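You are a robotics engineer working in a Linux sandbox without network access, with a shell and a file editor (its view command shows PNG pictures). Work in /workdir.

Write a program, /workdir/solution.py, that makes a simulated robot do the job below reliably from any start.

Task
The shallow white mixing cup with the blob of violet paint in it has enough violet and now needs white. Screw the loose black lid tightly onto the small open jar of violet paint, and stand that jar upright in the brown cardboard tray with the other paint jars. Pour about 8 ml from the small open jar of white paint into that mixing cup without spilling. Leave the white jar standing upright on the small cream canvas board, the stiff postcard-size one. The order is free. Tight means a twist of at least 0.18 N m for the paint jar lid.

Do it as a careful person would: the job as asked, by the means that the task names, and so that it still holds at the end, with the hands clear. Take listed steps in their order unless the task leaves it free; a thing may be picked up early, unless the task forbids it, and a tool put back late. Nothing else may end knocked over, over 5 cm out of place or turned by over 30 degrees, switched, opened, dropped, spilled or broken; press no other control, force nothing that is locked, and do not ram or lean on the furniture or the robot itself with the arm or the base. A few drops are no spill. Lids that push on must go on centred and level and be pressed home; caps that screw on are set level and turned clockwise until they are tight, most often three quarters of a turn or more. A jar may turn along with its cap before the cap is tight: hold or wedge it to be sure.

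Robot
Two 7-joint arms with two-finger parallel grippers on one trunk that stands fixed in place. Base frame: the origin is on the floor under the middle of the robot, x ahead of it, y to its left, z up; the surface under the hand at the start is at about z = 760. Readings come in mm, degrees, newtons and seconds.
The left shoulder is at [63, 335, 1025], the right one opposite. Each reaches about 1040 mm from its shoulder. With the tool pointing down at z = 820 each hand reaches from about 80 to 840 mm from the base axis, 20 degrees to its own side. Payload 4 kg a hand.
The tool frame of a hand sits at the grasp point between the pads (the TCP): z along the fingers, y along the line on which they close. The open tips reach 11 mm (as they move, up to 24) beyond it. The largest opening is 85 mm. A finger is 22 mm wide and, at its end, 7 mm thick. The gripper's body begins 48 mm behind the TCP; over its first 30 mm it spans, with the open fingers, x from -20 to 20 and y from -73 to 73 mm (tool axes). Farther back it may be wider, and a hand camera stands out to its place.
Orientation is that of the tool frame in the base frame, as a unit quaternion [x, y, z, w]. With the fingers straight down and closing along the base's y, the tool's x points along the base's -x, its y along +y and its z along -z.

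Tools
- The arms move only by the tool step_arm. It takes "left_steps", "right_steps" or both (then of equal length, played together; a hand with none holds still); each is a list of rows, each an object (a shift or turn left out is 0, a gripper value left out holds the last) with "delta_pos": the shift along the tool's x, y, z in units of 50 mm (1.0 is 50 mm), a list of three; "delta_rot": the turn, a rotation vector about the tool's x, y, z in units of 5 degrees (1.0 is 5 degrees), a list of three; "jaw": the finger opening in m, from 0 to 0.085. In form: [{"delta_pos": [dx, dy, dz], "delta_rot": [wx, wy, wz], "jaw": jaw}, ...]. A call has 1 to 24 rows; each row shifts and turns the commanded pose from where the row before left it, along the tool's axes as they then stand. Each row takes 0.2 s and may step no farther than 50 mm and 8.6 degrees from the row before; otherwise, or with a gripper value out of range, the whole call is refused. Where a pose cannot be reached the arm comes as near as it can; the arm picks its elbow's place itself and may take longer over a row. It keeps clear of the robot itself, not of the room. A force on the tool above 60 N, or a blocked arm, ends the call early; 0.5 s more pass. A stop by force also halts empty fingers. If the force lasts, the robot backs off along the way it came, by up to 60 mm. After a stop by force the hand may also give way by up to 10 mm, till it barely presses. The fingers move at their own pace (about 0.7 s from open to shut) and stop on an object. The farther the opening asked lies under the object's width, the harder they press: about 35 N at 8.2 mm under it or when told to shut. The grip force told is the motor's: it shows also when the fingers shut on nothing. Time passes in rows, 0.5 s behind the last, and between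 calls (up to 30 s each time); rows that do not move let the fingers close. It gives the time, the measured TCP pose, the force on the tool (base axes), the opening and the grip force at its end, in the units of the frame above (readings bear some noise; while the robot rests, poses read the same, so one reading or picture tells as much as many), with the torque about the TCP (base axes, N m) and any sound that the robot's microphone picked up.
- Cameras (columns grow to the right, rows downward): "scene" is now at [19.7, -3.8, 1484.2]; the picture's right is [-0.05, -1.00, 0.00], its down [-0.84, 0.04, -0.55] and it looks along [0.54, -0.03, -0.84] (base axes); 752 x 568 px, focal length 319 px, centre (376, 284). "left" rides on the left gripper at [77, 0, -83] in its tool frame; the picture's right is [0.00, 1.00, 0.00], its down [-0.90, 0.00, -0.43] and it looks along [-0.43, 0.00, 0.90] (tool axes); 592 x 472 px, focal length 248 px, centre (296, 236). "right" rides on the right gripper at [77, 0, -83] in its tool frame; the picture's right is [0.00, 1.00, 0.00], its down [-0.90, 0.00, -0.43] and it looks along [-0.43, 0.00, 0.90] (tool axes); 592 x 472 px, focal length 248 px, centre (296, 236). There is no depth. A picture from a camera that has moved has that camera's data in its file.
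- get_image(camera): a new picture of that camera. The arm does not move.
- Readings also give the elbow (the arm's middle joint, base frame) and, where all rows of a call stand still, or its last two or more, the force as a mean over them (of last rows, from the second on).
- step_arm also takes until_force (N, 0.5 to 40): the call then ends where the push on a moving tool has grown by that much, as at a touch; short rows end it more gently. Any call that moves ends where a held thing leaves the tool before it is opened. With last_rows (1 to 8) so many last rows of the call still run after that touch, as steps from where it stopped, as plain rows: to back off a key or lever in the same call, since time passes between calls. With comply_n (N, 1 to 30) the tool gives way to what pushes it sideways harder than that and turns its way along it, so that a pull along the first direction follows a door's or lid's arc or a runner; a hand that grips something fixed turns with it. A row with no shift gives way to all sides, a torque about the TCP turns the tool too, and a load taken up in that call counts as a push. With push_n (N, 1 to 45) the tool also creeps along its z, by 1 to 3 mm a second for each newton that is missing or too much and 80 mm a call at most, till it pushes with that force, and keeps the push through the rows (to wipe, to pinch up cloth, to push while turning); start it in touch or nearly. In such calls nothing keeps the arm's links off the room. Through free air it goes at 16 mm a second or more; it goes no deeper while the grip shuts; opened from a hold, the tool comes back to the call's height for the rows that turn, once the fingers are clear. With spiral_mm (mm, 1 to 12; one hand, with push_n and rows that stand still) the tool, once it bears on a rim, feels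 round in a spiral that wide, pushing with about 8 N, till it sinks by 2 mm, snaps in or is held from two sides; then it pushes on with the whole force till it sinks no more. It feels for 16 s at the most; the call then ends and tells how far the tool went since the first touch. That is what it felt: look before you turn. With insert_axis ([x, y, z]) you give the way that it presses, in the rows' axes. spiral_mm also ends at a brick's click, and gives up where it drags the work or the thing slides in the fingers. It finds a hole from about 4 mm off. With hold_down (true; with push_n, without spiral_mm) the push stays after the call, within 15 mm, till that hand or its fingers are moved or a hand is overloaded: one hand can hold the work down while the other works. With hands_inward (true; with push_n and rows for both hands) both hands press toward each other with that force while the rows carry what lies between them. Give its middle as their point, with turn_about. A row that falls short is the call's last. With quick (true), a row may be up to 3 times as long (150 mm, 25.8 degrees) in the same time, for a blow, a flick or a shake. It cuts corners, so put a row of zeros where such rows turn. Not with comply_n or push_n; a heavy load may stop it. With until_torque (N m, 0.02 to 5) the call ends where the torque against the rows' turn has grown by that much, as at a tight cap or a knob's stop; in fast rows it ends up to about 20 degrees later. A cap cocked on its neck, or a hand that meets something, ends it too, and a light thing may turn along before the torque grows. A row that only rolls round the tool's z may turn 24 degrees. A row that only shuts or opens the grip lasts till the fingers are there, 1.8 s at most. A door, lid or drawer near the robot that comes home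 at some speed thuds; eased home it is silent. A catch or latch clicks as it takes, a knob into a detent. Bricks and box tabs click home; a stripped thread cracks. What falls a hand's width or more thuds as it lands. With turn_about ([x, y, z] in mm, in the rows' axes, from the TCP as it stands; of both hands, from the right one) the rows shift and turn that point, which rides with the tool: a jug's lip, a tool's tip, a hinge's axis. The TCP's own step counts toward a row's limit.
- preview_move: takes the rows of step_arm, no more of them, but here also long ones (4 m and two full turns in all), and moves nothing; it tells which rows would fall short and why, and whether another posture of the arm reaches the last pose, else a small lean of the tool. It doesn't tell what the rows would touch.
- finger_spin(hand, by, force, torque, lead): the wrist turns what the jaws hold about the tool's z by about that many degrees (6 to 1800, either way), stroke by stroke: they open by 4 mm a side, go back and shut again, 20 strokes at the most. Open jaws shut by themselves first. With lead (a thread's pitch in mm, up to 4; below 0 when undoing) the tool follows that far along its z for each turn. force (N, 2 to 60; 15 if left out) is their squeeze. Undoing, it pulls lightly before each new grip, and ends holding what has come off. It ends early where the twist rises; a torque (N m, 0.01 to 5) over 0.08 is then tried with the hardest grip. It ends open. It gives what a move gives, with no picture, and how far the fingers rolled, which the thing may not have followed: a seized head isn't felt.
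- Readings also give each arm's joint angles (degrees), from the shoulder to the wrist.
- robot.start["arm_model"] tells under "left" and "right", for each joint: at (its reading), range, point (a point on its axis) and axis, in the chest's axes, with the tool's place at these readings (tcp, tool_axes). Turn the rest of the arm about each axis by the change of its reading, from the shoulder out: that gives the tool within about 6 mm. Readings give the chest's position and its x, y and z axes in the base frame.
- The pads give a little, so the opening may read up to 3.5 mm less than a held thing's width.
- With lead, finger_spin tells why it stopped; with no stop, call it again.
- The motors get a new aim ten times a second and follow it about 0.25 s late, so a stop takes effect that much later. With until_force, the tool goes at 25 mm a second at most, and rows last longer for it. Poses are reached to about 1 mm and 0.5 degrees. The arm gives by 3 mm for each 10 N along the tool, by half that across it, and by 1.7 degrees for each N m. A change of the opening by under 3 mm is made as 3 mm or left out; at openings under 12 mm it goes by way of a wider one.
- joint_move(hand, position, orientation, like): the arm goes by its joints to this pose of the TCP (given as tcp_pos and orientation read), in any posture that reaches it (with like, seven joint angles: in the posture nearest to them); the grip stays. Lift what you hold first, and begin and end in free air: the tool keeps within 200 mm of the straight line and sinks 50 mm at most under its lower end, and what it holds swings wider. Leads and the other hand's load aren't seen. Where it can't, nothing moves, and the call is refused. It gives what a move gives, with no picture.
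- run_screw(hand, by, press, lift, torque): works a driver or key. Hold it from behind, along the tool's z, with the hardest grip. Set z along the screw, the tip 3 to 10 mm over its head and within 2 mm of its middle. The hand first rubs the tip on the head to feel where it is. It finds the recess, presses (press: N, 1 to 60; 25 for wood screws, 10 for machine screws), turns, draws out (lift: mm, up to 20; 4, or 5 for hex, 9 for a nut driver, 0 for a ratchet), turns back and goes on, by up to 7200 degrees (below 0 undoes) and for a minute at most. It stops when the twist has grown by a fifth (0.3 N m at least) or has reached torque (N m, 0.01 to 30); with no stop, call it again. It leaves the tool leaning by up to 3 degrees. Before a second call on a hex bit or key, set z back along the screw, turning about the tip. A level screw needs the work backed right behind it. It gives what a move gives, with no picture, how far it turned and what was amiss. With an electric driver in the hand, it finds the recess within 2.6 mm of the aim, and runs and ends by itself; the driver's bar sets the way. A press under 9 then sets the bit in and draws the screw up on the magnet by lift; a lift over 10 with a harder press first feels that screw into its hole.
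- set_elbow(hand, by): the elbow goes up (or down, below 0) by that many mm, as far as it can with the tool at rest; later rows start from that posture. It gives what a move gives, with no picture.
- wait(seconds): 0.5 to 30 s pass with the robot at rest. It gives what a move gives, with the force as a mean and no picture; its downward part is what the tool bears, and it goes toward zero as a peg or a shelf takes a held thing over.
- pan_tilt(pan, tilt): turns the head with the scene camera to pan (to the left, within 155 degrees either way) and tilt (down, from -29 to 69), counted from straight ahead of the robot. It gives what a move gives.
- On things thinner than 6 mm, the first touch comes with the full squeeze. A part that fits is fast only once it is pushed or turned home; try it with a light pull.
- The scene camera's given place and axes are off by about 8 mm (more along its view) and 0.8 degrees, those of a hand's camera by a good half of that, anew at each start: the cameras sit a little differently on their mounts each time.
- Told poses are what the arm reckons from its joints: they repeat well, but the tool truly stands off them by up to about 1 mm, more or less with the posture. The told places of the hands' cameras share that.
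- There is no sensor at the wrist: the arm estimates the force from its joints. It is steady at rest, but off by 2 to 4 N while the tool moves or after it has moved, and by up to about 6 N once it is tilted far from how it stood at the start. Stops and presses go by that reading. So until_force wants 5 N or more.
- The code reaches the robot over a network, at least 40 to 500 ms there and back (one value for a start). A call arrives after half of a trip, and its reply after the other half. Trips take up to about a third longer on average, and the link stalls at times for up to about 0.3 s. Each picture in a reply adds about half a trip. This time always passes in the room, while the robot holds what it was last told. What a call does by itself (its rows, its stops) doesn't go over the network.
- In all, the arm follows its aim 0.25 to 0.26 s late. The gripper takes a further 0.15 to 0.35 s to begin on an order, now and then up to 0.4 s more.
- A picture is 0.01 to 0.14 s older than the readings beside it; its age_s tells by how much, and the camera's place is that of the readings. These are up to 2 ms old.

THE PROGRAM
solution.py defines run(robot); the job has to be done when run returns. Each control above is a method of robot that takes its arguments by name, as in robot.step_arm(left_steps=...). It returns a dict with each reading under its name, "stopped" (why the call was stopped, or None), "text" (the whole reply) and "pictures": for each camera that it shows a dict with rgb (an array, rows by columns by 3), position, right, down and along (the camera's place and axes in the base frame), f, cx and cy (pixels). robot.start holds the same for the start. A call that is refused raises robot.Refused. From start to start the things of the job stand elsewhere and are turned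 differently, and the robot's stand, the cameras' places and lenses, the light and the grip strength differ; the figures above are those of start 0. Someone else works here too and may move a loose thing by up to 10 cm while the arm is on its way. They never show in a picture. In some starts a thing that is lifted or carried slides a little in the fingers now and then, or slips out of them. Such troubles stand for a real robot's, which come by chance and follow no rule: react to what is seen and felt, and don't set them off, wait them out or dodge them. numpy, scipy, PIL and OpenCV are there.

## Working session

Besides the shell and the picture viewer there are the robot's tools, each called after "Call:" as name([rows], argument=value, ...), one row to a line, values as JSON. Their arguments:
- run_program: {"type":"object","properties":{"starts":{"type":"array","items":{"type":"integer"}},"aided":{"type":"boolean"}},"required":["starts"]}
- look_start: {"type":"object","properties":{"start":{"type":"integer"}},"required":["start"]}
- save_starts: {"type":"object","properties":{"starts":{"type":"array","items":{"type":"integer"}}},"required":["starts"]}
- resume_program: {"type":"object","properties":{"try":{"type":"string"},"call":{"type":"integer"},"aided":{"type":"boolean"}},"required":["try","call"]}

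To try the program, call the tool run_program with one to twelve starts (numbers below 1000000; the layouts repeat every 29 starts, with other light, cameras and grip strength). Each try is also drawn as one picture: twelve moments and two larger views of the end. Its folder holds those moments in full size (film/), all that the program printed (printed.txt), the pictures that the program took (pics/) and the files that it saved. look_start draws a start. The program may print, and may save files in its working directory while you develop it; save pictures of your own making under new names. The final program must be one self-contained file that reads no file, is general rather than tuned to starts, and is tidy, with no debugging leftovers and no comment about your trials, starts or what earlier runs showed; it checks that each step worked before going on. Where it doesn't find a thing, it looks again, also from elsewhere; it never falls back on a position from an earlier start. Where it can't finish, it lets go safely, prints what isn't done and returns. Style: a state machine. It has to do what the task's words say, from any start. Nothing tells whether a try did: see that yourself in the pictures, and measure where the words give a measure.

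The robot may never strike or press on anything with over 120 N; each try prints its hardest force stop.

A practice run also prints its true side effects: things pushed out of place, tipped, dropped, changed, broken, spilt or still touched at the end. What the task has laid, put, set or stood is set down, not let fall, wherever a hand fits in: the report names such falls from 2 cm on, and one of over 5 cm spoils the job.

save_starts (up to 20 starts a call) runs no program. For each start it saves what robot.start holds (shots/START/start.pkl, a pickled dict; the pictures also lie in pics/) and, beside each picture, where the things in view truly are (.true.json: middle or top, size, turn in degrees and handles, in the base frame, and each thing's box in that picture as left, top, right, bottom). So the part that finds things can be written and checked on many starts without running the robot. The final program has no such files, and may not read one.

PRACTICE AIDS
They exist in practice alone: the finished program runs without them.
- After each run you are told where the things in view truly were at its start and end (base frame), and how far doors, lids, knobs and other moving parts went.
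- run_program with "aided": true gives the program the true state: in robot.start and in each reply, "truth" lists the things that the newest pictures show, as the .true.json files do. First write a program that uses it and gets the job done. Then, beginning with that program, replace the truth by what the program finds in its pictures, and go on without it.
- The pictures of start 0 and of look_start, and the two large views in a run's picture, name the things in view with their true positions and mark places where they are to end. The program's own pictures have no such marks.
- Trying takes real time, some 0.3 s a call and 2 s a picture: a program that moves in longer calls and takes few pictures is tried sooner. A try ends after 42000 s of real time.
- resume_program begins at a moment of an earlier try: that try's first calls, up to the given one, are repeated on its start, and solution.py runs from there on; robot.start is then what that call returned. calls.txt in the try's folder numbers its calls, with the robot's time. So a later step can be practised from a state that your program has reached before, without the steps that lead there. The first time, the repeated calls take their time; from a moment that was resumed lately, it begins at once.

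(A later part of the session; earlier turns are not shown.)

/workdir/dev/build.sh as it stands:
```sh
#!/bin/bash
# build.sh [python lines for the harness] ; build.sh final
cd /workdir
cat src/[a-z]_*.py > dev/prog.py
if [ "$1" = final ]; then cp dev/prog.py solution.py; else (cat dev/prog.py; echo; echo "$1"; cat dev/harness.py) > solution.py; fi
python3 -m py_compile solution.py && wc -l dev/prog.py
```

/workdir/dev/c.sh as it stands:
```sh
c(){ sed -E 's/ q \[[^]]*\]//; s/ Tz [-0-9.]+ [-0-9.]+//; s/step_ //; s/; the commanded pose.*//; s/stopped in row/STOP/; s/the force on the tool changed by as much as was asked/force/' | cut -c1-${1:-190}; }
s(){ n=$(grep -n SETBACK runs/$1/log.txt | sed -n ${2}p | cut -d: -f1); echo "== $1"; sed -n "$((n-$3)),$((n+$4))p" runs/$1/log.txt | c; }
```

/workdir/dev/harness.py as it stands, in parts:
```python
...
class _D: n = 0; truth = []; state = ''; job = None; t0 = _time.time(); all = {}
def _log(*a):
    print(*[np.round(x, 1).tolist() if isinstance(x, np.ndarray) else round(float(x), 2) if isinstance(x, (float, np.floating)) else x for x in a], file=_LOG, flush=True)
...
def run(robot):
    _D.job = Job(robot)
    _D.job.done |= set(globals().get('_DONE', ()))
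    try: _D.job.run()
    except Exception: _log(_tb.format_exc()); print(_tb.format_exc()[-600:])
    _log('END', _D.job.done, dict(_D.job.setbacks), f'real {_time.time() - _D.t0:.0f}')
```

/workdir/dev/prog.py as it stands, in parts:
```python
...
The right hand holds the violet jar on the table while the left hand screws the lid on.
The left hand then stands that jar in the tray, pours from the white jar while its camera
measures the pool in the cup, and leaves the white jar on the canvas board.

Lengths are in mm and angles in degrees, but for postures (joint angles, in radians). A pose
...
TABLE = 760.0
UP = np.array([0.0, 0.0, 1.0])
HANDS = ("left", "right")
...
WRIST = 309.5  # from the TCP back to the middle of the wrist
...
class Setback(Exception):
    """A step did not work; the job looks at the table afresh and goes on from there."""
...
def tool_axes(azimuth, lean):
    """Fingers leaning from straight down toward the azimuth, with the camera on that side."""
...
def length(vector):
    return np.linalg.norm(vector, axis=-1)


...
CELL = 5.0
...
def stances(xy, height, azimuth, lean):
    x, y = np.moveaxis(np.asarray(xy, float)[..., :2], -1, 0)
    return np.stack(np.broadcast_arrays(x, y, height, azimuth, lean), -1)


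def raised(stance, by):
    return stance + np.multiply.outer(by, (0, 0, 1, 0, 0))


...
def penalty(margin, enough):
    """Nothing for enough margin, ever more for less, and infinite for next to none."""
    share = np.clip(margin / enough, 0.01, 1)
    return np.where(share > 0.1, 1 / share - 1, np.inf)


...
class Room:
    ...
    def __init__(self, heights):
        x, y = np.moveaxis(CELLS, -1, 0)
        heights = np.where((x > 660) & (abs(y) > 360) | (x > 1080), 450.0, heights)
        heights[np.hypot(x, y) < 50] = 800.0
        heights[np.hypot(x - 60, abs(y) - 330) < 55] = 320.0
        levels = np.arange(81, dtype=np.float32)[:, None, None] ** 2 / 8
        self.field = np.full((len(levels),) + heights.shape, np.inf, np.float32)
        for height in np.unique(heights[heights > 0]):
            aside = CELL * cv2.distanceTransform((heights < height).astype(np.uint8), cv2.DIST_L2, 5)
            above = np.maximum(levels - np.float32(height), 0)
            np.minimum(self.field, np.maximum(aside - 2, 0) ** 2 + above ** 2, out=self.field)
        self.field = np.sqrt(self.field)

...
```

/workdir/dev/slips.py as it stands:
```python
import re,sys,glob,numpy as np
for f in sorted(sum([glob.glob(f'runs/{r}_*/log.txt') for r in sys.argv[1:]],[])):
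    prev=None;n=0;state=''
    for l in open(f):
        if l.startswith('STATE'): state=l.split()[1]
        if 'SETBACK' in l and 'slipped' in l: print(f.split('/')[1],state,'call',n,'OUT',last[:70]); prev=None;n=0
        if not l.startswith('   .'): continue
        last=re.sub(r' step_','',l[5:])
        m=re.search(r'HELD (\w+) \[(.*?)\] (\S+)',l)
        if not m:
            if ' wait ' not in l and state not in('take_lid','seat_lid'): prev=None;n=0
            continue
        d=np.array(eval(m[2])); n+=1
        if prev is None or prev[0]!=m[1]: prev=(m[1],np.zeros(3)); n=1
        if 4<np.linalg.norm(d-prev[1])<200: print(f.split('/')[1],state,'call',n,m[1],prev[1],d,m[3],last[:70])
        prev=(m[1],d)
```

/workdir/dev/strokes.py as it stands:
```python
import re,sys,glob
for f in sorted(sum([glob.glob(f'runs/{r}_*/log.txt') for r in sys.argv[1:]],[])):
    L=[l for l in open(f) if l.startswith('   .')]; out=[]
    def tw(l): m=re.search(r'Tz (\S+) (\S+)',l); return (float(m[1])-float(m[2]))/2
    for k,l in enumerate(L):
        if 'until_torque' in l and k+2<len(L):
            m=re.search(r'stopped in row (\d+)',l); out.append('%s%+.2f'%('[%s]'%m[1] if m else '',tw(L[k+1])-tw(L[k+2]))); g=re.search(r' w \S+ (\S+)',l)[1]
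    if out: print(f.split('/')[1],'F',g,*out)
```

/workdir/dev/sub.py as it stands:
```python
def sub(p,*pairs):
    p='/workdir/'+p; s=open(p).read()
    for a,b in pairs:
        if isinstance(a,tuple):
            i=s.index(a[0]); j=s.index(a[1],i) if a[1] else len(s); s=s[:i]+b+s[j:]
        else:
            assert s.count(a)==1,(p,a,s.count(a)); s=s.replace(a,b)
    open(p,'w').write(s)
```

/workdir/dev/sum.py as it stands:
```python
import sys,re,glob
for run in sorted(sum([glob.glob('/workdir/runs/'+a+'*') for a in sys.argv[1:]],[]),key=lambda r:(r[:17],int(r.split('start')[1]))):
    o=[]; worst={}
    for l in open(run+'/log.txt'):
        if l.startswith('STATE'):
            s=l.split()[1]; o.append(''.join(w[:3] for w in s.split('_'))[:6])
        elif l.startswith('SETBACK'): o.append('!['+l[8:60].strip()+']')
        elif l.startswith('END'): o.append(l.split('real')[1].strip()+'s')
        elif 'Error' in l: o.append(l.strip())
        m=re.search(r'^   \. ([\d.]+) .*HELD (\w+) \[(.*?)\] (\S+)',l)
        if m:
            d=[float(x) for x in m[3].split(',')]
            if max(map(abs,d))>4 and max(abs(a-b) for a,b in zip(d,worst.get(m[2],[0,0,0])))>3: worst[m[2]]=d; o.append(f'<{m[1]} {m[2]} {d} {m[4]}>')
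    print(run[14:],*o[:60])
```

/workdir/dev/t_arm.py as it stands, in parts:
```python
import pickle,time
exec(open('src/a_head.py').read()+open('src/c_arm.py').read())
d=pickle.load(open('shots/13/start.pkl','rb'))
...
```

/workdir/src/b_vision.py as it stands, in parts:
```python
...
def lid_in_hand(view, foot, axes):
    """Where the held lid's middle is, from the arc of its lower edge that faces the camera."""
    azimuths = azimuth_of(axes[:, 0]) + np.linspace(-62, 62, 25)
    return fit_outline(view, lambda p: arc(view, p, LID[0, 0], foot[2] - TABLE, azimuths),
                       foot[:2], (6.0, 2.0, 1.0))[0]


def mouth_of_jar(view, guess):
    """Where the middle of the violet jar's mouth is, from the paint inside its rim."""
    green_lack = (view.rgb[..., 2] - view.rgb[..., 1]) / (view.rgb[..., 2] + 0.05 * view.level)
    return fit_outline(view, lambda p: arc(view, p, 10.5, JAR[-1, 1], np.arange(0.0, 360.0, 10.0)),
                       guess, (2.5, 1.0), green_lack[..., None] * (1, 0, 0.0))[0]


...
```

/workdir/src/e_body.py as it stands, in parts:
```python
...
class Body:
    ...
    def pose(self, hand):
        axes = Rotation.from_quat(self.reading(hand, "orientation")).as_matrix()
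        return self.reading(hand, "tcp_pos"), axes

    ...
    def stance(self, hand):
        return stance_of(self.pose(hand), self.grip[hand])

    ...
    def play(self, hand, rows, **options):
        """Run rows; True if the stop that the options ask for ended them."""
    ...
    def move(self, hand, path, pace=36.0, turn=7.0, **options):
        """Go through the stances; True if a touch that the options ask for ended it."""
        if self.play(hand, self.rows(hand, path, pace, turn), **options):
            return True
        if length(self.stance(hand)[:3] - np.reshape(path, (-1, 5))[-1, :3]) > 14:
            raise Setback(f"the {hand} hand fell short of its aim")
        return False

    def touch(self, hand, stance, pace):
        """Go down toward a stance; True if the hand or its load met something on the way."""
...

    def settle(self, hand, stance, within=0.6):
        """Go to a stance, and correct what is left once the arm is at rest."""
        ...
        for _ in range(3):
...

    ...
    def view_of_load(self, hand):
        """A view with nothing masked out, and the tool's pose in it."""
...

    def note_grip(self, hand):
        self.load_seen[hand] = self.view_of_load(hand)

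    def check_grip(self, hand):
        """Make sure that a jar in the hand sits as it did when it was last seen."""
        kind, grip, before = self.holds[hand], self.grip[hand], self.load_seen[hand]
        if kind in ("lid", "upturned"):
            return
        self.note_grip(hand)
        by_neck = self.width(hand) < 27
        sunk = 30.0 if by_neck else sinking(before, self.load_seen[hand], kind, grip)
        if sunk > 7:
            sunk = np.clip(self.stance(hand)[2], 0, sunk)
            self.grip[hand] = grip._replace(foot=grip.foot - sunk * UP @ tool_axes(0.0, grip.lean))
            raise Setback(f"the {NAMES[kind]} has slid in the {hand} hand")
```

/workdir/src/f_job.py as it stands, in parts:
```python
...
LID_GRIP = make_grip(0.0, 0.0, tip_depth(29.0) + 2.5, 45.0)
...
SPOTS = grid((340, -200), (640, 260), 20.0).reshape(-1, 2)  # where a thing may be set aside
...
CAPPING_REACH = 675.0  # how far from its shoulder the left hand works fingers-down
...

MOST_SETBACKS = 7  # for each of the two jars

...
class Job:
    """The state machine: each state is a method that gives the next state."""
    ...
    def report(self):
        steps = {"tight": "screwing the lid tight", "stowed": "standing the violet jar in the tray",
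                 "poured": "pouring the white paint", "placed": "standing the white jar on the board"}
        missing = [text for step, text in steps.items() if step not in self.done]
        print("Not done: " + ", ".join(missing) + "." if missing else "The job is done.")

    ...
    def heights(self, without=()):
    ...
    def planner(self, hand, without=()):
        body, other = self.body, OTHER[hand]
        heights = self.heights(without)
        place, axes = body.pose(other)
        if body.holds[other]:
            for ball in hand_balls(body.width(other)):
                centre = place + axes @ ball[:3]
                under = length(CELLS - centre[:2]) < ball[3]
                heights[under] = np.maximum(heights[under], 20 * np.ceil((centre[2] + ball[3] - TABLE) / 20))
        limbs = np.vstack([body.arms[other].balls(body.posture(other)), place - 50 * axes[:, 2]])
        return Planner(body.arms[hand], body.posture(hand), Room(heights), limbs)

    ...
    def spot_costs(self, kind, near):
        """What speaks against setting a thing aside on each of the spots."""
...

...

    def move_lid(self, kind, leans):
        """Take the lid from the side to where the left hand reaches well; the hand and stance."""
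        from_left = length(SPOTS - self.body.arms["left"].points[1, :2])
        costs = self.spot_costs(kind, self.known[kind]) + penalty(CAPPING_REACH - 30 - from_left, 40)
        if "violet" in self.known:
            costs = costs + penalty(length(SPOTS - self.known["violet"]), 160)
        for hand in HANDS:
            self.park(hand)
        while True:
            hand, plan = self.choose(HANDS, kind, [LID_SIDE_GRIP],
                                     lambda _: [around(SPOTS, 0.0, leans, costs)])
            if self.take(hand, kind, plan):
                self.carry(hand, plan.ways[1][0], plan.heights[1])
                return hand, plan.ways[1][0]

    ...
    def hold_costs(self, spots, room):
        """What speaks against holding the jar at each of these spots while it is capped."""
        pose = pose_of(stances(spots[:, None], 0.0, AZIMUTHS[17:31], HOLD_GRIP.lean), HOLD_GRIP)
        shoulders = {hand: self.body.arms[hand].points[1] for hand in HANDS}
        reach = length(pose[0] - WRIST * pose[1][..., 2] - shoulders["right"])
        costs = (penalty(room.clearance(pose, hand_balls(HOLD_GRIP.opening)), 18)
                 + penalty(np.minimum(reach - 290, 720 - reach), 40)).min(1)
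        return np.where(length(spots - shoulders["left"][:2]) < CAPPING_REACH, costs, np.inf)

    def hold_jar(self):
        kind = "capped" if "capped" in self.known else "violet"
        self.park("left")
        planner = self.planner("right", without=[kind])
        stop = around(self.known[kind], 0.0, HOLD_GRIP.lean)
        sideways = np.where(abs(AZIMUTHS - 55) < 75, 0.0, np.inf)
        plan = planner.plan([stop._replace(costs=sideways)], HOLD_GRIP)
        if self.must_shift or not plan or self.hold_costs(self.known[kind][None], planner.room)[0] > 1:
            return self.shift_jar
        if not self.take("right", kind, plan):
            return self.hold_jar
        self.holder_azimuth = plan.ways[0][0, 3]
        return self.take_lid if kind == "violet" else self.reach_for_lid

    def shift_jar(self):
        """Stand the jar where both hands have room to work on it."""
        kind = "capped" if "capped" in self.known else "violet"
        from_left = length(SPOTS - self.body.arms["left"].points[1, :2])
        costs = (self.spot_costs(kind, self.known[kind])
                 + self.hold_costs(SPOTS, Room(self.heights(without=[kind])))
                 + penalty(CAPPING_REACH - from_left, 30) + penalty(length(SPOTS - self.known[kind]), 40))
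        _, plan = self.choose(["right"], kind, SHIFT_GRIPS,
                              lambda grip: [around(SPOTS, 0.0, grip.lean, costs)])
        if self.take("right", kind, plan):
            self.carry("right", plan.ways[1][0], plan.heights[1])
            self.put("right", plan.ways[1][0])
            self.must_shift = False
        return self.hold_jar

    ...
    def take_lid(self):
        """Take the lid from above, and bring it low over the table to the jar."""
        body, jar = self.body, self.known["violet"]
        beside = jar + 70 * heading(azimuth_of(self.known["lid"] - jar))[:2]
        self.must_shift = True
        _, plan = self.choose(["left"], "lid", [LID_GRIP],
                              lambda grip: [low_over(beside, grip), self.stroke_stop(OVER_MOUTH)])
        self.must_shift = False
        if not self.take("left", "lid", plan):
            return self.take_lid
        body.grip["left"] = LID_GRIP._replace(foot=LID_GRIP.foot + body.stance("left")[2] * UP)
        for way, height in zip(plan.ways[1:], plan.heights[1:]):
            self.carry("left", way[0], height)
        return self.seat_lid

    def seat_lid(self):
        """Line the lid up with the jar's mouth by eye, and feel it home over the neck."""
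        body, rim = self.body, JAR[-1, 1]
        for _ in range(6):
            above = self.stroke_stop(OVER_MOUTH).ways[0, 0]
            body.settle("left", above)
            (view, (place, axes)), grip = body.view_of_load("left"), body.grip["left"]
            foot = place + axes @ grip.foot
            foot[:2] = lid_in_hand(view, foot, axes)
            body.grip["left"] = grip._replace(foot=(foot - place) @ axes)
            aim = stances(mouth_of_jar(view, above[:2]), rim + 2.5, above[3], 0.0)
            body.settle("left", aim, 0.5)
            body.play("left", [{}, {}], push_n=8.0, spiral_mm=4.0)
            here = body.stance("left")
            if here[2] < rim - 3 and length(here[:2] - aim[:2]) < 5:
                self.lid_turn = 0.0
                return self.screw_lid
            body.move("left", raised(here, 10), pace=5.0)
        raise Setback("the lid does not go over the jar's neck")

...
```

```bash
cd /workdir; python3 dev/sum.py 016; python3 dev/slips.py 016 | cut -c1-170; for r in runs/016_*; do echo $r $(grep pool_volume $r/log.txt | awk '{print $2}') "|" $(grep "  sinking" $r/log.txt | awk '{print $2+0}'); done; python3 dev/strokes.py 016 | cut -c1-220; . dev/c.sh; s 016_start71 1 50 8 | grep -v "pic "
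```

```text
016_start58 sur brilid holjar shijar holjar taklid sealid scrlid takcap stocap takwhi pou plawhi fin 1132s
016_start60 sur brilid holjar taklid sealid scrlid takcap stocap takwhi pou plawhi fin 1090s
016_start61 sur brilid holjar taklid sealid <139.3 lid [2.2, -0.1, 4.2] 2> scrlid takcap stocap takwhi pou plawhi fin 1168s
016_start67 sur brilid holjar shijar holjar taklid <174.9 lid [-2.0, -3.3, -15.1] 1> <176.3 lid [1.9, 1.5, -15.3] 0> ![the lid slipped out of the left hand] rec sur brilid holjar taklid sealid scrlid takcap stocap takwhi pou plawhi fin 1200s
016_start71 sur brilid holjar taklid sealid <205.6 lid [-2.2, 0.7, -4.3] 1> ![the lid does not go over the jar's neck] rec sur brilid holjar taklid sealid scrlid takcap stocap <582.7 capped [-1.3, -7.5, -34.9] 0> ![the capped violet jar slipped out of the left hand] rec sur takcap stocap takwhi pou plawhi fin 1770s
016_start72 sur brilid holjar taklid sealid scrlid takcap stocap takwhi pou plawhi fin 1182s
016_start76 sur brilid holjar taklid sealid scrlid takcap stocap takwhi pou plawhi fin 1017s
016_start80 sur brilid holjar taklid sealid scrlid takcap stocap takwhi pou plawhi fin 1186s
016_start81 sur brilid holjar shijar holjar taklid sealid scrlid takcap stocap takwhi pou plawhi fin 1058s
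016_start82 sur brilid holjar taklid sealid scrlid takcap stocap takwhi pou plawhi fin 1029s
016_start86 sur brilid holjar taklid sealid scrlid takcap stocap takwhi pou plawhi fin 1138s
016_start95 sur brilid holjar shijar holjar taklid sealid scrlid takcap stocap takwhi pou plawhi fin 1014s
016_start67 take_lid call 1 lid [0. 0. 0.] [ -2.   -3.3 -15.1] 1 174.9 l 2  [646.8, 189.7, 15.1, 20.0, -0.2] w 27.2 1.6 F [-0.4, 0.2, -
016_start67 take_lid call 2 lid [ -2.   -3.3 -15.1] [  1.9   1.5 -15.3] 0 176.3 l 11  [644.8, 184.9, 15.3, 20.1, -0.2] w 0.0 28.5 F [-0.1, -0.3,
016_start67 take_lid call 2 OUT 176.3 l 11  [644.8, 184.9, 15.3, 20.1, -0.2] w 0.0 28.5 F [-0.1, -0.3,
016_start71 stow_capped call 1 capped [0. 0. 0.] [ -1.3  -7.5 -34.9] 0 582.7 l 3  [501.1, 91.9, 34.9, 60.0, 52.1] w 0.0 18.7 F [-2.0, -1.4, 3
016_start71 stow_capped call 1 OUT 582.7 l 3  [501.1, 91.9, 34.9, 60.0, 52.1] w 0.0 18.7 F [-2.0, -1.4, 3
runs/016_start58 3.44 5.63 10.89 9.5 | 0 0 0 0 0 1 0 0 0 0 0 2 0
runs/016_start60 3.14 5.63 7.59 9.33 | 0 0 0 1 0 1 0 0 0
runs/016_start61 3.65 5.89 8.36 8.52 | 0 0 0 1 0 0 0 0 1
runs/016_start67 3.75 6.16 8.68 8.52 | 0 0 0 0 0 1 0 0 0 0 0 0
runs/016_start71 3.34 6.86 7.29 8.36 | 0 0 0 2 0 0 0 0 1 0
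runs/016_start72 3.05 6.03 8.36 9.5 | 0 0 0 0 0 0 0 0 0 2 0
runs/016_start76 3.44 5.63 7.44 9.17 | 0 0 0 0 0 0 0 0 0 0
runs/016_start80 3.34 6.57 6.71 8.05 | 0 0 0 0 0 0 0 0 0
runs/016_start81 3.34 5.5 7.29 8.2 | 0 0 0 0 0 1 0 0 0 0 0
runs/016_start82 3.65 5.63 7.0 9.67 | 0 0 0 0 1 0 0 0 1
runs/016_start86 3.54 5.76 8.36 7.59 | 0 0 0 0 0 0 0 0 1 0
runs/016_start95 3.34 6.16 7.59 8.36 | 0 0 0 1 0 0 0 0 0 0 0 0 0
016_start58 F 42.7 -0.00 -0.05 -0.01 +0.03 +0.08 +0.05 -0.05 +0.30 [4]+0.12 [3]-0.06
016_start60 F 44.0 +0.06 -0.01 +0.03 -0.02 -0.08 +0.06 +0.01 [14]+0.07 [3]+0.09 [3]+0.03
016_start61 F 43.9 +0.14 +0.02 +0.08 +0.01 +0.03 +0.11 -0.09 +0.14 [9]+0.19 [3]-0.08 [3]+0.07
016_start67 F 35.9 +0.08 -0.04 +0.00 -0.04 +0.03 +0.07 [5]-0.09 -0.01 [14]-0.18 [6]+0.05 [3]-0.08
016_start71 F 22.9 -0.01 -0.00 -0.07 +0.01 +0.28 -0.02 +0.15 +0.44 [3]-0.05 [3]-0.14
016_start72 F 40.7 +0.02 +0.04 +0.02 +0.01 -0.01 -0.08 +0.03 +0.45 [3]+0.35 [3]+0.11
016_start76 F 38.3 +0.03 -0.03 -0.01 +0.02 +0.07 +0.01 +0.06 +0.28 [3]+0.04 [3]-0.01
016_start80 F 32.3 +0.06 -0.05 -0.03 +0.09 -0.03 +0.08 +0.02 +0.35 [3]+0.29 [3]+0.15
016_start81 F 26.4 +0.05 +0.03 +0.02 +0.03 +0.01 +0.01 +0.02 +0.28 [3]+0.03 [6]-0.06
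016_start82 F 33.1 +0.05 +0.03 -0.02 +0.01 -0.05 +0.03 -0.03 +0.41 [3]+0.22 [3]+0.01
016_start86 F 45.1 +0.05 +0.02 +0.06 +0.04 -0.04 +0.02 +0.02 +0.35 [3]+0.20 [3]-0.08
016_start95 F 25.8 +0.00 +0.03 -0.02 +0.07 -0.04 +0.16 +0.05 +0.34 [3]+0.12 [7]+0.14
== 016_start71
  lid_in_hand [499.4, 95.2]
  mouth_of_jar [498.9, 94.3]
   . 161.8 l 4  [499.0, 94.8, 41.8, 17.9, -0.4] w 28.8 22.2 F [0.3, 0.5, 5.3] HELD lid [0.0, 0.1, -3.8] 1
   . 163.0 l 2  [499.3, 94.9, 41.8, 18.1, 0.1] w 28.8 22.4 F [0.2, 2.0, 8.2] HELD lid [0.7, -0.1, -3.8] 1
   . 164.2 l 2  [499.3, 94.8, 41.7, 18.1, 0.3] w 28.8 22.8 F [0.4, 2.9, 9.6] HELD lid [0.8, -0.1, -3.7] 1
   . 165.4 l 2  [499.4, 94.8, 41.7, 18.1, -0.0] w 28.8 22.9 F [0.2, 4.1, 12.0] HELD lid [0.7, 0.0, -3.7] 1
   . 171.2 l 2 {'push_n': 8.0, 'spiral_mm': 4.0} [495.9, 94.9, 36.7, 17.9, 0.5] w 28.8 22.9 F [-0.5, -0.6, 3.2] HELD lid [0.2, 0.1, -3.7] 1 the left tool went since the first touch: [-3.9, 0
   . 172.7 l 3  [495.8, 94.5, 46.7, 18.1, 0.5] w 28.8 22.6 F [0.1, -0.4, 1.1] HELD lid [0.3, 0.4, -3.7] 1
   . 174.3 l 4  [495.9, 95.2, 95.5, 18.1, 0.0] w 28.8 22.5 F [0.3, -0.3, 1.5] HELD lid [0.4, 0.7, -3.5] 0
  lid_in_hand [500.5, 94.9]
  mouth_of_jar [498.2, 93.2]
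   . 176.3 l 4  [499.1, 93.1, 41.9, 18.1, 0.0] w 28.8 22.8 F [-1.0, -2.0, 3.8] HELD lid [-2.1, 0.6, -3.9] 1
   . 177.5 l 2  [498.6, 93.3, 41.8, 18.1, 0.0] w 28.8 22.4 F [-0.4, -1.6, 7.2] HELD lid [-1.7, 0.2, -3.8] 1
   . 178.7 l 2  [498.6, 93.1, 41.8, 18.1, 0.0] w 28.8 22.4 F [-0.6, -1.5, 9.3] HELD lid [-1.6, 0.4, -3.8] 1
   . 179.9 l 2  [498.2, 92.9, 41.9, 17.6, 0.1] w 28.8 23.4 F [-0.9, -1.1, 11.8] HELD lid [-2.1, 0.7, -3.9] 1
   . 186.6 l 2 {'push_n': 8.0, 'spiral_mm': 4.0} [498.8, 95.9, 36.7, 17.9, -0.0] w 28.8 22.7 F [-0.1, -1.3, 2.1] HELD lid [-1.7, 0.6, -3.7] 1 the left tool went since the first touch: [0.5, 
   . 188.0 l 3  [498.9, 95.7, 47.0, 17.8, -0.2] w 28.8 22.6 F [0.2, 0.9, 1.1] HELD lid [-2.0, -0.0, -4.0] 0
   . 189.6 l 4  [497.0, 95.5, 95.5, 17.8, -0.0] w 28.8 22.6 F [-1.6, -1.4, -0.5] HELD lid [-2.0, 0.1, -3.5] 0
  lid_in_hand [498.8, 94.0]
  mouth_of_jar [498.6, 93.4]
   . 191.7 l 4  [498.8, 93.4, 41.8, 17.8, -0.0] w 28.8 23.0 F [0.5, 0.2, 5.7] HELD lid [-1.9, 0.1, -3.8] 1
   . 192.8 l 2  [499.1, 93.2, 41.8, 18.5, -0.1] w 28.8 23.1 F [-0.2, 1.6, 8.1] HELD lid [-2.0, 0.4, -3.8] 1
   . 194.0 l 2  [499.1, 93.0, 41.9, 17.9, 0.5] w 28.8 23.2 F [-1.1, 0.6, 8.6] HELD lid [-2.0, 0.6, -3.9] 1
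   . 195.2 l 2  [498.9, 93.1, 41.7, 17.9, 0.0] w 28.8 22.8 F [0.1, -0.9, 10.6] HELD lid [-1.9, 0.5, -3.7] 1
   . 201.3 l 2 {'push_n': 8.0, 'spiral_mm': 4.0} [499.3, 96.1, 36.6, 17.9, -0.4] w 29.2 23.0 F [-0.7, 0.5, 2.7] HELD lid [-1.3, 0.3, -3.6] 1 the left tool went since the first touch: [0.6, 3
   . 202.7 l 3  [499.9, 96.2, 45.9, 17.9, -0.4] w 29.2 22.6 F [0.2, -0.1, 1.6] HELD lid [-1.8, 0.4, -3.9] 0
   . 204.4 l 4  [496.3, 95.7, 96.6, 17.9, 0.2] w 29.2 22.4 F [0.2, 0.8, 0.8] HELD lid [-1.5, -0.2, -3.6] 1
   . 205.6 l 2  [497.3, 96.0, 96.3, 17.9, 0.1] w 29.2 22.5 F [0.8, -0.5, 1.1] HELD lid [-2.2, 0.7, -4.3] 1
  lid_in_hand [499.4, 94.5]
  mouth_of_jar [499.2, 94.0]
   . 207.6 l 4  [499.4, 93.8, 43.5, 17.9, 0.0] w 28.8 23.0 F [-0.9, 0.7, 7.8] HELD lid [-2.5, 0.0, -5.5] 3
   . 208.7 l 2  [499.8, 93.7, 43.4, 17.9, -0.1] w 28.8 23.2 F [-1.1, 0.3, 12.8] HELD lid [-2.0, -0.1, -5.4] 3
   . 209.9 l 2  [500.0, 93.6, 43.3, 18.1, 0.1] w 28.8 22.7 F [-1.6, -0.1, 17.3] HELD lid [-2.0, 0.1, -5.3] 2
   . 211.1 l 2  [500.0, 93.0, 43.2, 17.9, 0.2] w 28.8 22.6 F [-1.7, 2.1, 23.5] HELD lid [-1.9, 0.6, -5.2] 3
   . 221.4 l 2 {'push_n': 8.0, 'spiral_mm': 4.0} [499.5, 94.0, 38.2, 17.4, 0.9] w 28.8 22.6 F [1.2, -1.0, 3.0] HELD lid [-2.4, 0.7, -5.2] 0 the left tool went since the first touch: [-1.0, 1
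   . 223.1 l 3  [500.0, 93.9, 48.2, 17.4, 1.2] w 28.8 22.5 F [-1.6, 0.0, 1.3] HELD lid [-1.9, 0.7, -5.2] 2
   . 224.7 l 4  [496.7, 93.8, 95.8, 17.9, -0.1] w 28.8 22.7 F [-0.5, -1.4, 2.0] HELD lid [-1.9, -0.2, -5.8] 2
  lid_in_hand [499.7, 92.5]
  mouth_of_jar [499.4, 91.6]
   . 226.7 l 4  [500.4, 91.6, 43.4, 17.8, -0.1] w 28.8 22.7 F [-1.7, 0.4, 8.4] HELD lid [-2.5, 0.1, -5.4] 2
   . 227.9 l 2  [500.5, 91.6, 43.3, 18.3, 0.0] w 28.8 23.6 F [-0.4, -0.3, 13.6] HELD lid [-2.6, 0.2, -5.3] 2
   . 229.1 l 2  [500.3, 91.3, 43.3, 17.8, 0.2] w 28.8 22.6 F [0.1, -0.5, 17.2] HELD lid [-2.3, 0.4, -5.3] 2
   . 230.5 l 2  [500.4, 91.0, 43.3, 17.8, 0.3] w 28.8 23.0 F [-0.1, -0.9, 22.0] HELD lid [-2.6, -0.3, -5.3] 2
   . 247.5 l 2 {'push_n': 8.0, 'spiral_mm': 4.0} [498.2, 93.2, 38.2, 18.3, 0.3] w 28.8 22.9 F [6.3, 0.1, 7.7] HELD lid [-2.4, -0.4, -5.2] 1 the left tool went since the first touch: [-2.4, 3
   . 248.8 l 3  [496.4, 93.9, 43.5, 18.3, 0.1] w 28.8 22.7 F [4.4, 0.8, 1.3] HELD lid [-2.5, -0.1, -5.5] 1
SETBACK the lid does not go over the jar's neck
STATE recover 248.8 real 648
  plan 0.0 lid NONE 0.0s
  plan 0.0 lid cost 1.93 [560.0, 140.0, 0.0, 10.0, 0.0] [105.0]  0.1s
   . 251.8 l 8  [557.2, 137.8, 105.3, 9.8, -0.7] w 28.8 23.0 F [0.6, -1.7, 1.7] HELD lid [-3.3, -0.3, -5.3] 2
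   . 252.9 l 2  [559.8, 139.6, 105.3, 9.9, 0.3] w 28.8 22.7 F [-1.1, 0.1, 2.7] HELD lid [-2.9, -0.1, -5.3] 2
   . 258.6 l 24 {'until_force': 7.0} [559.1, 140.6, 11.5, 10.3, 0.1] w 28.8 22.3 F [-0.1, -1.0, 2.3] HELD lid [-2.1, -0.2, -5.5] 2
   . 260.9 l 16 {'until_force': 7.0} [559.8, 140.2, 6.2, 10.3, 0.1] w 28.8 22.4 F [-0.3, -0.4, 2.0] HELD lid [-2.8, 0.3, -5.2] 2 STOP 8 (left hand): force
   . 262.4 l 2  [559.8, 140.3, 6.2, 10.3, 0.1] w 44.9 0.1 F [-0.1, -0.4, 1.4]
```

```bash
cd /workdir; . dev/c.sh; grep -A8 "STATE seat_lid" runs/016_start61/log.txt | c 200; grep -h "spiral" runs/01[56]_*/log.txt | sed -E 's/.*4.0\} \[[^,]*, [^,]*, ([0-9.]+).* w ([0-9.]+) ([0-9.]+) .*HELD lid (\[[^]]*\] [0-9]+).*touch:/\1 \2 \3 \4/' | cut -c1-150; grep -A14 "STATE screw_lid" runs/016_start61/log.txt | c 200
```

```text
STATE seat_lid 122.7 real 159
   . 123.8 l 2  [543.8, -81.1, 95.7, 97.9, -0.1] w 29.2 43.9 F [0.0, 0.9, 0.1] HELD lid [-0.8, 0.9, 3.3] 1
  pic 13 left
  lid_in_hand [544.6, -82.6]
  mouth_of_jar [545.1, -80.0]
   . 125.7 l 4  [545.3, -79.3, 40.1, 97.9, -0.1] w 29.2 43.5 F [0.1, -0.1, 0.3] HELD lid [2.3, -0.0, 3.9] 1
   . 126.8 l 2  [545.5, -80.1, 41.4, 98.5, 0.1] w 29.2 43.7 F [0.4, 1.0, -0.4] HELD lid [2.1, 0.1, 3.6] 1
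   . 127.9 l 2  [544.8, -80.4, 40.3, 97.9, 0.0] w 29.2 43.8 F [0.0, 0.8, -0.3] HELD lid [2.4, -0.5, 3.7] 1
   . 129.0 l 2  [544.9, -80.5, 40.3, 97.9, -0.1] w 29.2 44.0 F [0.0, 0.8, -0.2] HELD lid [2.4, -0.5, 3.7] 1
32.3 28.8 25.4 [-0.2, 0.2, 0.7] 1 [2.5, 2.9, -5.3] stopped in row 2 (left hand): it sank and bears again, or is held from two sides; the commanded pos
32.4 28.8 36.7 [0.2, 0.3, 0.6] 0 [1.2, -0.7, -5.3] stopped in row 2 (left hand): it sank and bears again, or is held from two sides; the commanded pos
32.8 29.2 38.9 [1.1, -0.3, 0.2] 0 [-0.5, -2.5, -5.2] stopped in row 2 (left hand): it sank and bears again, or is held from two sides; the commanded p
31.8 28.7 43.9 [1.0, 0.1, 1.2] 1 [-1.5, 0.1, -5.2] stopped in row 2 (left hand): it sank and bears again, or is held from two sides; the commanded pos
32.4 29.3 30.9 [1.2, -0.3, 0.6] 0 [-1.7, 0.6, -5.3] stopped in row 2 (left hand): it sank and bears again, or is held from two sides; the commanded po
32.3 28.8 29.7 [0.6, -0.7, 0.7] 1 [-1.6, 3.3, -5.4] stopped in row 2 (left hand): it sank and bears again, or is held from two sides; the commanded po
32.0 28.9 30.8 [0.2, -0.4, 1.0] 0 [-0.2, 1.5, -0.1]
32.2 29.1 29.9 [1.3, -0.1, 0.8] 0 [-2.1, -1.9, -5.2] stopped in row 2 (left hand): it sank and bears again, or is held from two sides; the commanded p
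32.7 28.7 37.9 [-0.0, 0.1, 0.3] 1 [-1.7, -3.1, -5.2] stopped in row 2 (left hand): it sank and bears again, or is held from two sides; the commanded p
32.4 29.2 43.0 [0.1, -1.2, 0.6] 0 [-2.2, 3.6, -5.4] stopped in row 2 (left hand): it sank and bears again, or is held from two sides; the commanded po
32.4 28.9 43.3 [0.1, -0.4, 0.6] 0 [-0.6, 2.0, -5.3] stopped in row 2 (left hand): it sank and bears again, or is held from two sides; the commanded po
35.8 29.2 44.2 [2.2, -0.1, 4.2] 2 [5.9, 5.4, 1.7]
35.6 29.2 43.9 [2.8, 0.3, 4.4] 2 [8.8, 7.3, 1.5]
28.9 29.2 43.6 [2.7, -0.3, 4.1] 0 [-3.4, -2.0, -5.3] stopped in row 2 (left hand): it sank and bears again, or is held from two sides; the commanded p
31.6 29.3 35.3 [-0.3, 0.4, 1.4] 0 [2.9, 1.5, -5.4] stopped in row 2 (left hand): it sank and bears again, or is held from two sides; the commanded pos
37.9 28.8 23.0 [0.4, 0.5, 0.1] 0 [0.1, -0.2, 0.0]
36.7 28.8 22.9 [0.2, 0.1, -3.7] 1 [-3.9, 0.2, -5.1] stopped in row 2 (left hand): it sank and bears again, or is held from two sides; the commanded po
36.7 28.8 22.7 [-1.7, 0.6, -3.7] 1 [0.5, 3.4, -5.2] stopped in row 2 (left hand): it sank and bears again, or is held from two sides; the commanded po
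36.6 29.2 23.0 [-1.3, 0.3, -3.6] 1 [0.6, 3.3, -5.3] stopped in row 2 (left hand): it sank and bears again, or is held from two sides; the commanded po
38.2 28.8 22.6 [-2.4, 0.7, -5.2] 0 [-1.0, 1.8, -4.8] stopped in row 2 (left hand): it sank and bears again, or is held from two sides; the commanded p
38.2 28.8 22.9 [-2.4, -0.4, -5.2] 1 [-2.4, 3.3, -5.0]
32.2 29.2 22.8 [0.8, 0.6, 0.8] 0 [-2.8, 0.2, -5.5] stopped in row 2 (left hand): it sank and bears again, or is held from two sides; the commanded pos
32.3 28.8 40.8 [0.8, 0.2, 0.7] 0 [-0.1, -0.2, 0.0]
32.4 28.9 38.8 [0.4, 0.2, 0.6] 1 [2.2, 3.9, -5.2] stopped in row 2 (left hand): it sank and bears again, or is held from two sides; the commanded pose
32.3 28.8 31.8 [0.2, 0.6, 0.7] 0 [0.2, 0.9, -0.1]
32.5 28.8 26.7 [0.4, -0.2, 0.5] 0 [1.4, 1.1, -5.4] stopped in row 2 (left hand): it sank and bears again, or is held from two sides; the commanded pos
32.7 28.8 32.6 [-0.4, -0.2, 0.3] 0 [-0.3, 3.2, -5.4] stopped in row 2 (left hand): it sank and bears again, or is held from two sides; the commanded p
32.5 29.3 45.0 [0.3, 0.0, 0.5] 0 [0.2, 3.9, -5.4] stopped in row 2 (left hand): it sank and bears again, or is held from two sides; the commanded pose
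30.8 29.0 25.8 [1.5, -0.3, 2.2] 0 [-0.4, -1.2, -5.4] stopped in row 2 (left hand): it sank and bears again, or is held from two sides; the commanded p
STATE screw_lid 178.8 real 286
   . 183.2 l 14 {'until_torque': 0.42, 'push_n': 5.0} [541.3, -81.3, 30.8, 41.7, -0.2] w 29.2 43.7 F [-1.8, 2.1, 5.1]
   . 184.4 wait l 0 {'seconds': 0.5} [541.2, -81.4, 30.9, 41.7, -0.3] w 29.2 43.6 F [-1.9, 2.1, 5.4]
   . 186.8 l 2  [539.5, -80.2, 30.1, 41.7, -0.3] w 38.1 0.0 F [-1.1, 2.0, -0.3]
   . 190.1 l 13  [544.8, -83.6, 33.8, 98.1, -0.0] w 38.1 0.0 F [1.3, 0.7, 0.4]
   . 191.3 l 2  [542.5, -81.1, 35.0, 98.1, 0.2] w 38.1 0.0 F [0.7, -0.5, 0.0]
   . 192.8 l 2  [542.3, -81.2, 34.9, 98.1, 0.1] w 28.9 44.2 F [-0.1, -0.3, 0.0]
   . 196.3 l 14 {'until_torque': 0.42} [541.2, -80.7, 34.2, 41.8, 0.1] w 28.9 43.5 F [-1.3, 0.4, 0.5]
   . 197.5 wait l 0 {'seconds': 0.5} [541.2, -80.6, 34.2, 41.8, 0.1] w 28.9 44.0 F [-1.4, 0.7, 0.2]
   . 199.0 l 2  [541.8, -80.5, 34.5, 41.8, 0.1] w 37.5 0.1 F [0.6, 0.2, -0.3]
   . 202.3 l 13  [542.3, -82.3, 34.9, 98.4, 0.2] w 37.5 0.1 F [1.2, 0.3, 0.0]
   . 204.0 l 2  [542.3, -82.5, 35.0, 98.4, 0.2] w 28.9 43.3 F [1.3, 0.3, 0.1]
   . 207.8 l 14 {'until_torque': 0.42} [541.3, -81.7, 34.5, 41.8, -0.1] w 28.9 43.3 F [-3.6, -0.5, 0.4]
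   . 209.0 wait l 0 {'seconds': 0.5} [541.3, -81.7, 34.5, 41.8, -0.1] w 28.9 43.3 F [-3.7, -0.4, 0.8]
   . 210.5 l 2  [542.2, -81.5, 34.6, 42.3, -0.1] w 38.9 0.1 F [1.2, 0.7, 0.6]
```

```bash
cd /workdir; . dev/c.sh; grep -B9 "STATE seat_lid" runs/016_start61/log.txt | grep -v "pic " | c 170; grep -B16 "STATE seat_lid" runs/016_start95/log.txt | grep -v "pic " | c 170;  s 016_start67 1 8 1
```

```text
   . 110.3 l 2  [651.2, 240.8, 18.6, 120.3, -0.0] w 45.1 0.0 F [0.3, 1.1, -0.7]
   . 111.8 l 4 {'until_force': 7.0} [651.0, 241.6, -0.5, 119.7, -0.1] w 45.1 0.1 F [-0.1, 0.5, 0.5]
   . 112.9 l 2  [650.9, 241.6, -0.2, 120.3, -0.1] w 45.1 0.1 F [-0.6, 1.1, 0.3]
   . 114.5 l 2  [649.9, 241.4, -0.3, 120.3, 0.5] w 29.2 43.6 F [0.8, 0.2, 0.0]
   . 116.0 l 2  [650.8, 241.5, 16.0, 120.4, 0.5] w 29.2 43.9 F [0.7, 1.2, -0.8] HELD lid [-1.4, 0.7, 0.0] 0
   . 119.1 l 12  [565.0, -14.7, 14.8, 99.9, -0.4] w 29.2 43.6 F [-0.2, 1.2, 0.4] HELD lid [-1.3, 0.1, 0.2] 1
   . 121.2 l 7  [565.0, -15.3, 96.1, 100.0, -0.2] w 29.2 43.4 F [0.3, 0.4, -0.1] HELD lid [-0.7, 0.2, 3.9] 1
   . 122.7 l 3  [544.6, -81.0, 95.7, 97.9, -0.0] w 29.2 43.4 F [0.9, 1.6, -0.2] HELD lid [-0.9, 0.7, 3.3] 1
STATE seat_lid 122.7 real 159
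   . 139.7 l 2  [602.2, 139.8, 19.0, 149.7, 0.0] w 45.2 0.1 F [1.2, 1.3, 0.4]
   . 140.7 l 2  [600.7, 138.5, 17.7, 150.2, 0.0] w 45.2 0.0 F [1.3, 0.7, 0.4]
   . 141.6 l 2  [601.0, 139.9, 17.9, 150.2, 0.0] w 45.2 0.1 F [1.7, 1.2, 0.2]
  find lid 135.0 [600.7, 139.9] ERR [0.7, -0.1] 0.0s
   . 142.7 l 2  [601.0, 139.9, 17.9, 149.7, 0.0] w 45.2 0.1 F [1.4, 1.4, 0.0]
   . 144.1 l 4 {'until_force': 7.0} [600.5, 140.4, 0.1, 150.2, 0.0] w 45.2 0.1 F [-0.2, 1.4, 0.9]
   . 145.1 l 2  [600.6, 140.2, 0.5, 150.2, 0.0] w 45.2 0.1 F [-0.2, 1.4, 0.9]
   . 146.0 l 2  [601.4, 139.1, -0.5, 149.7, 0.0] w 45.2 0.2 F [0.3, 1.9, 1.2]
   . 147.0 l 2  [600.5, 140.0, -0.4, 150.2, 0.0] w 45.2 0.0 F [-0.2, 1.9, 0.5]
   . 148.6 l 2  [600.5, 140.0, -0.3, 150.2, 0.0] w 29.0 25.3 F [-0.3, 1.9, 0.4]
   . 149.6 l 2  [600.0, 139.6, 15.4, 150.2, 0.0] w 29.0 25.7 F [-0.3, -0.1, -0.4] HELD lid [0.2, -0.3, 0.6] 0
   . 152.2 l 10  [493.8, -57.6, 14.3, 110.0, 0.1] w 29.0 25.3 F [0.9, 1.4, 0.0] HELD lid [0.5, -0.4, 1.7] 0
   . 154.2 l 7  [493.8, -58.4, 97.3, 110.0, 0.0] w 29.0 25.7 F [0.6, 1.6, 0.0] HELD lid [0.3, -0.3, 1.7] 0
   . 155.3 l 3  [460.5, -119.8, 95.0, 118.0, 0.2] w 29.0 26.1 F [-0.4, 2.6, 1.6] HELD lid [0.9, 0.0, 2.0] 0
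STATE seat_lid 155.3 real 210
== 016_start67
   . 167.5 l 4 {'until_force': 7.0} [646.7, 190.2, -0.8, 20.2, 0.0] w 45.2 0.1 F [0.7, -0.2, -0.2]
   . 168.8 l 2  [646.5, 189.9, 0.2, 19.7, -0.2] w 45.2 0.1 F [0.3, -0.1, -0.5]
   . 170.0 l 2  [647.7, 189.8, 0.4, 20.1, 0.1] w 45.2 0.0 F [0.4, -0.5, -1.0]
   . 171.3 l 2  [647.5, 189.8, 0.2, 20.1, 0.0] w 45.2 0.1 F [0.5, -0.4, -1.0]
   . 173.2 l 2  [647.1, 189.6, 0.0, 20.1, -0.2] w 28.9 35.9 F [0.3, -0.5, -1.4]
  pic 17 left
   . 174.9 l 2  [646.8, 189.7, 15.1, 20.0, -0.2] w 27.2 1.6 F [-0.4, 0.2, -1.3] HELD lid [-2.0, -3.3, -15.1] 1
   . 176.3 l 11  [644.8, 184.9, 15.3, 20.1, -0.2] w 0.0 28.5 F [-0.1, -0.3, -0.4] HELD lid [1.9, 1.5, -15.3] 0 STOP 1 (left hand): the held thing left the tool
SETBACK the lid slipped out of the left hand
STATE recover 176.3 real 196
```

```bash
cd /workdir; cat > /tmp/e.py <<'E'
exec(open('/workdir/dev/sub.py').read())
sub('src/f_job.py',
(("            aim = stances(mouth_of_jar","        raise Setback(\"the lid does not go over"),'''            aim = stances(mouth_of_jar(view, above[:2]), rim, above[3], 0.0)
            body.settle("left", raised(aim, 7), 0.5)
            body.touch("left", raised(aim, -6), 1.0)
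            first = body.stance("left")
            body.play("left", [{}, {}], push_n=8.0, spiral_mm=4.0)
            here = body.stance("left")
            if here[2] < max(first[2] - 3.5, rim - 4.3) and length(here[:2] - aim[:2]) < 6:
                self.lid_turn = 0.0
                return self.screw_lid
            body.shift_foot("left", (0, 0, np.clip(rim - first[2], -6, 4)))
            body.move("left", raised(body.stance("left"), 12), pace=5.0)
'''),
('''            (view, (place, axes)), grip = body.view_of_load("left"), body.grip["left"]
            foot = place + axes @ grip.foot
            foot[:2] = lid_in_hand(view, foot, axes)
            body.grip["left"] = grip._replace(foot=(foot - place) @ axes)
''','''            view, (place, axes) = body.view_of_load("left")
            foot = place + axes @ body.grip["left"].foot
            body.shift_foot("left", np.r_[lid_in_hand(view, foot, axes) - foot[:2], 0])
'''),
('''        body.grip["left"] = LID_GRIP._replace(foot=LID_GRIP.foot + body.stance("left")[2] * UP)
''','''        body.shift_foot("left", -body.stance("left")[2] * UP)
'''))
sub('src/e_body.py',
('''    def note_grip(self, hand):''','''    def shift_foot(self, hand, shift):
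        """Note that the held thing's foot lies so far (base axes) from where it was thought."""
        grip = self.grip[hand]
        self.grip[hand] = grip._replace(foot=grip.foot + shift @ self.pose(hand)[1])

    def note_grip(self, hand):'''),
('''            sunk = np.clip(self.stance(hand)[2], 0, sunk)
            self.grip[hand] = grip._replace(foot=grip.foot - sunk * UP @ tool_axes(0.0, grip.lean))
''','''            self.shift_foot(hand, -np.clip(self.stance(hand)[2], 0, sunk) * UP)
'''))
s=open('/workdir/src/f_job.py').read().replace('body.shift_foot("left", (0, 0, np.clip(rim - first[2], -6, 4)))','body.shift_foot("left", np.clip(rim - first[2], -6, 4) * UP)'); open('/workdir/src/f_job.py','w').write(s)
E
python3 /tmp/e.py; awk 'length>100{print FILENAME": "FNR": "length}' src/*.py
```

```text
src/d_plan.py: 173: 101
src/f_job.py: 82: 102
src/f_job.py: 114: 109
src/f_job.py: 369: 101
src/f_job.py: 429: 103
src/f_job.py: 442: 106
```

```bash
cd /workdir; cat > /tmp/e.py <<'E'
exec(open('/workdir/dev/sub.py').read())
sub('src/a_head.py',
("""The left hand then stands that jar in the tray, pours from the white jar while its camera
measures the pool in the cup, and leaves the white jar on the canvas board.
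""","""Whichever hand has the clearer way then stands that jar in the tray. Likewise one hand pours
from the white jar, dip by dip, while its camera measures the pool in the cup, and leaves the
jar on the canvas board. After any setback the table is surveyed afresh.
"""))
sub('src/d_plan.py',
("""            aside = CELL * cv2.distanceTransform((heights < height).astype(np.uint8), cv2.DIST_L2, 5)
""","""            lower = (heights < height).astype(np.uint8)
            aside = CELL * cv2.distanceTransform(lower, cv2.DIST_L2, 5)
"""))
sub('src/f_job.py',
("""        steps = {"tight": "screwing the lid tight", "stowed": "standing the violet jar in the tray",
                 "poured": "pouring the white paint", "placed": "standing the white jar on the board"}
        missing = [text for step, text in steps.items() if step not in self.done]
""","""        missing = [text for step, text in STEPS.items() if step not in self.done]
"""),
("""MOST_SETBACKS = 7""","""STEPS = {"tight": "screwing the lid tight", "stowed": "standing the violet jar in the tray",
         "poured": "pouring 8 ml of white paint", "placed": "standing the white jar on the board"}
MOST_SETBACKS = 7"""),
("""                heights[under] = np.maximum(heights[under], 20 * np.ceil((centre[2] + ball[3] - TABLE) / 20))
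""","""                top = 20 * np.ceil((centre[2] + ball[3] - TABLE) / 20)
                heights[under] = np.maximum(heights[under], top)
"""),
("""        from_left = length(SPOTS - self.body.arms["left"].points[1, :2])
        costs = self.spot_costs(kind, self.known[kind]) + penalty(CAPPING_REACH - 30 - from_left, 40)
""","""        costs = self.spot_costs(kind, self.known[kind]) + penalty(self.spare_reach(SPOTS) - 30, 40)
"""),
('''    def move_lid(self, kind, leans):''','''    def spare_reach(self, spots):
        """How much farther than these spots the left hand could work on the lid."""
        return CAPPING_REACH - length(spots - self.body.arms["left"].points[1, :2])

    def move_lid(self, kind, leans):'''),
("""        shoulders = {hand: self.body.arms[hand].points[1] for hand in HANDS}
        reach = length(pose[0] - WRIST * pose[1][..., 2] - shoulders["right"])
""","""        reach = length(pose[0] - WRIST * pose[1][..., 2] - self.body.arms["right"].points[1])
"""),
("""np.where(length(spots - shoulders["left"][:2]) < CAPPING_REACH, costs, np.inf)""","""np.where(self.spare_reach(spots) > 0, costs, np.inf)"""),
("""        if self.must_shift or not plan or self.hold_costs(self.known[kind][None], planner.room)[0] > 1:
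""","""        cramped = self.hold_costs(self.known[kind][None], planner.room)[0] > 1
        if self.must_shift or cramped or not plan:
"""),
("""        from_left = length(SPOTS - self.body.arms["left"].points[1, :2])
        costs = (self.spot_costs""","""        costs = (self.spot_costs"""),
("""                 + penalty(CAPPING_REACH - from_left, 30) + penalty(length(SPOTS - self.known[kind]), 40))
""","""                 + penalty(self.spare_reach(SPOTS), 30)
                 + penalty(length(SPOTS - self.known[kind]), 40))
"""))
E
python3 /tmp/e.py; awk 'length>100{print FILENAME": "FNR": "length}' src/*.py; dev/build.sh "LEAST_TURN=1000
_sl=Job.reach_for_lid
def _rl(self):
    global LEAST_TURN
    LEAST_TURN=180
    return _sl(self)
Job.reach_for_lid=_rl
_tl=Job.recover
def _rc(self):
    global LEAST_TURN
    LEAST_TURN=180
    return _tl(self)
Job.recover=_rc
_STOP_AFTER=('stow_capped',)"; python3 -m pyflakes dev/prog.py 2>&1 | head; grep -n "" runs/011_start2/calls.txt | sed -n 30,50p | cut -c1-140; grep -n "STATE\|SETB" runs/011_start2/log.txt | head
```

```text
1730 dev/prog.py
python3.13: No module named pyflakes
30:30 98.8 s step_arm
31:31 99.0 s get_image
32:32 100.2 s step_arm
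33:33 101.7 s step_arm
34:34 102.7 s step_arm
35:35 104.4 s step_arm
36:36 107.6 s step_arm
37:37 109.3 s step_arm
38:38 110.8 s step_arm
39:39 112.2 s step_arm
40:40 113.8 s step_arm
41:41 115.5 s step_arm
42:42 117.2 s step_arm
43:43 122.6 s joint_move
44:44 136.9 s joint_move
45:45 137.1 s get_image
46:46 150.6 s joint_move
47:47 150.7 s get_image
48:48 156.3 s joint_move
49:49 156.5 s get_image
50:50 161.9 s joint_move
1:STATE survey 0.0 real 0
32:STATE hold_jar 54.4 real 73
46:STATE take_lid 84.4 real 99
60:SETBACK the lid slipped out of the left hand
61:STATE recover 107.6 real 135
66:STATE survey 113.8 real 142
97:STATE recover 186.8 real 219
98:SETBACK step_arm was refused: 0.0852 is not a number from 0 to 0.085
99:STATE recover 186.8 real 219
100:SETBACK step_arm was refused: 0.0852 is not a number from 0 to 0.085
```

```bash
cd /workdir; cat > /tmp/e.py <<'E'
exec(open('/workdir/dev/sub.py').read())
sub('dev/harness.py',("    _D.job = Job(robot)\n","""    if robot.start['time'] > 1:
        real = robot; st = dict(robot.start); _log('resumed; keys', list(st), list(st.get('pictures', ())))
        st.update(robot.step_arm(left_steps=[{'jaw': .085}, {}], right_steps=[{'jaw': .085}, {}]))
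        st['pictures'] = {h: robot.get_image(camera=h)['pictures'][h] for h in HANDS}
        class P:
            start = st
            def __getattr__(self, k): return getattr(real, k)
        robot = P()
    _D.job = Job(robot)
"""))
E
python3 /tmp/e.py; cat > dev/force.txt <<'E'
LEAST_TURN=1000
_tl=Job.recover
def _rc(self):
    global LEAST_TURN
    LEAST_TURN=180
    return _tl(self)
Job.recover=_rc
_STOP_AFTER=('stow_capped',)
E
dev/build.sh "$(cat dev/force.txt)"
```

```text
1730 dev/prog.py
```

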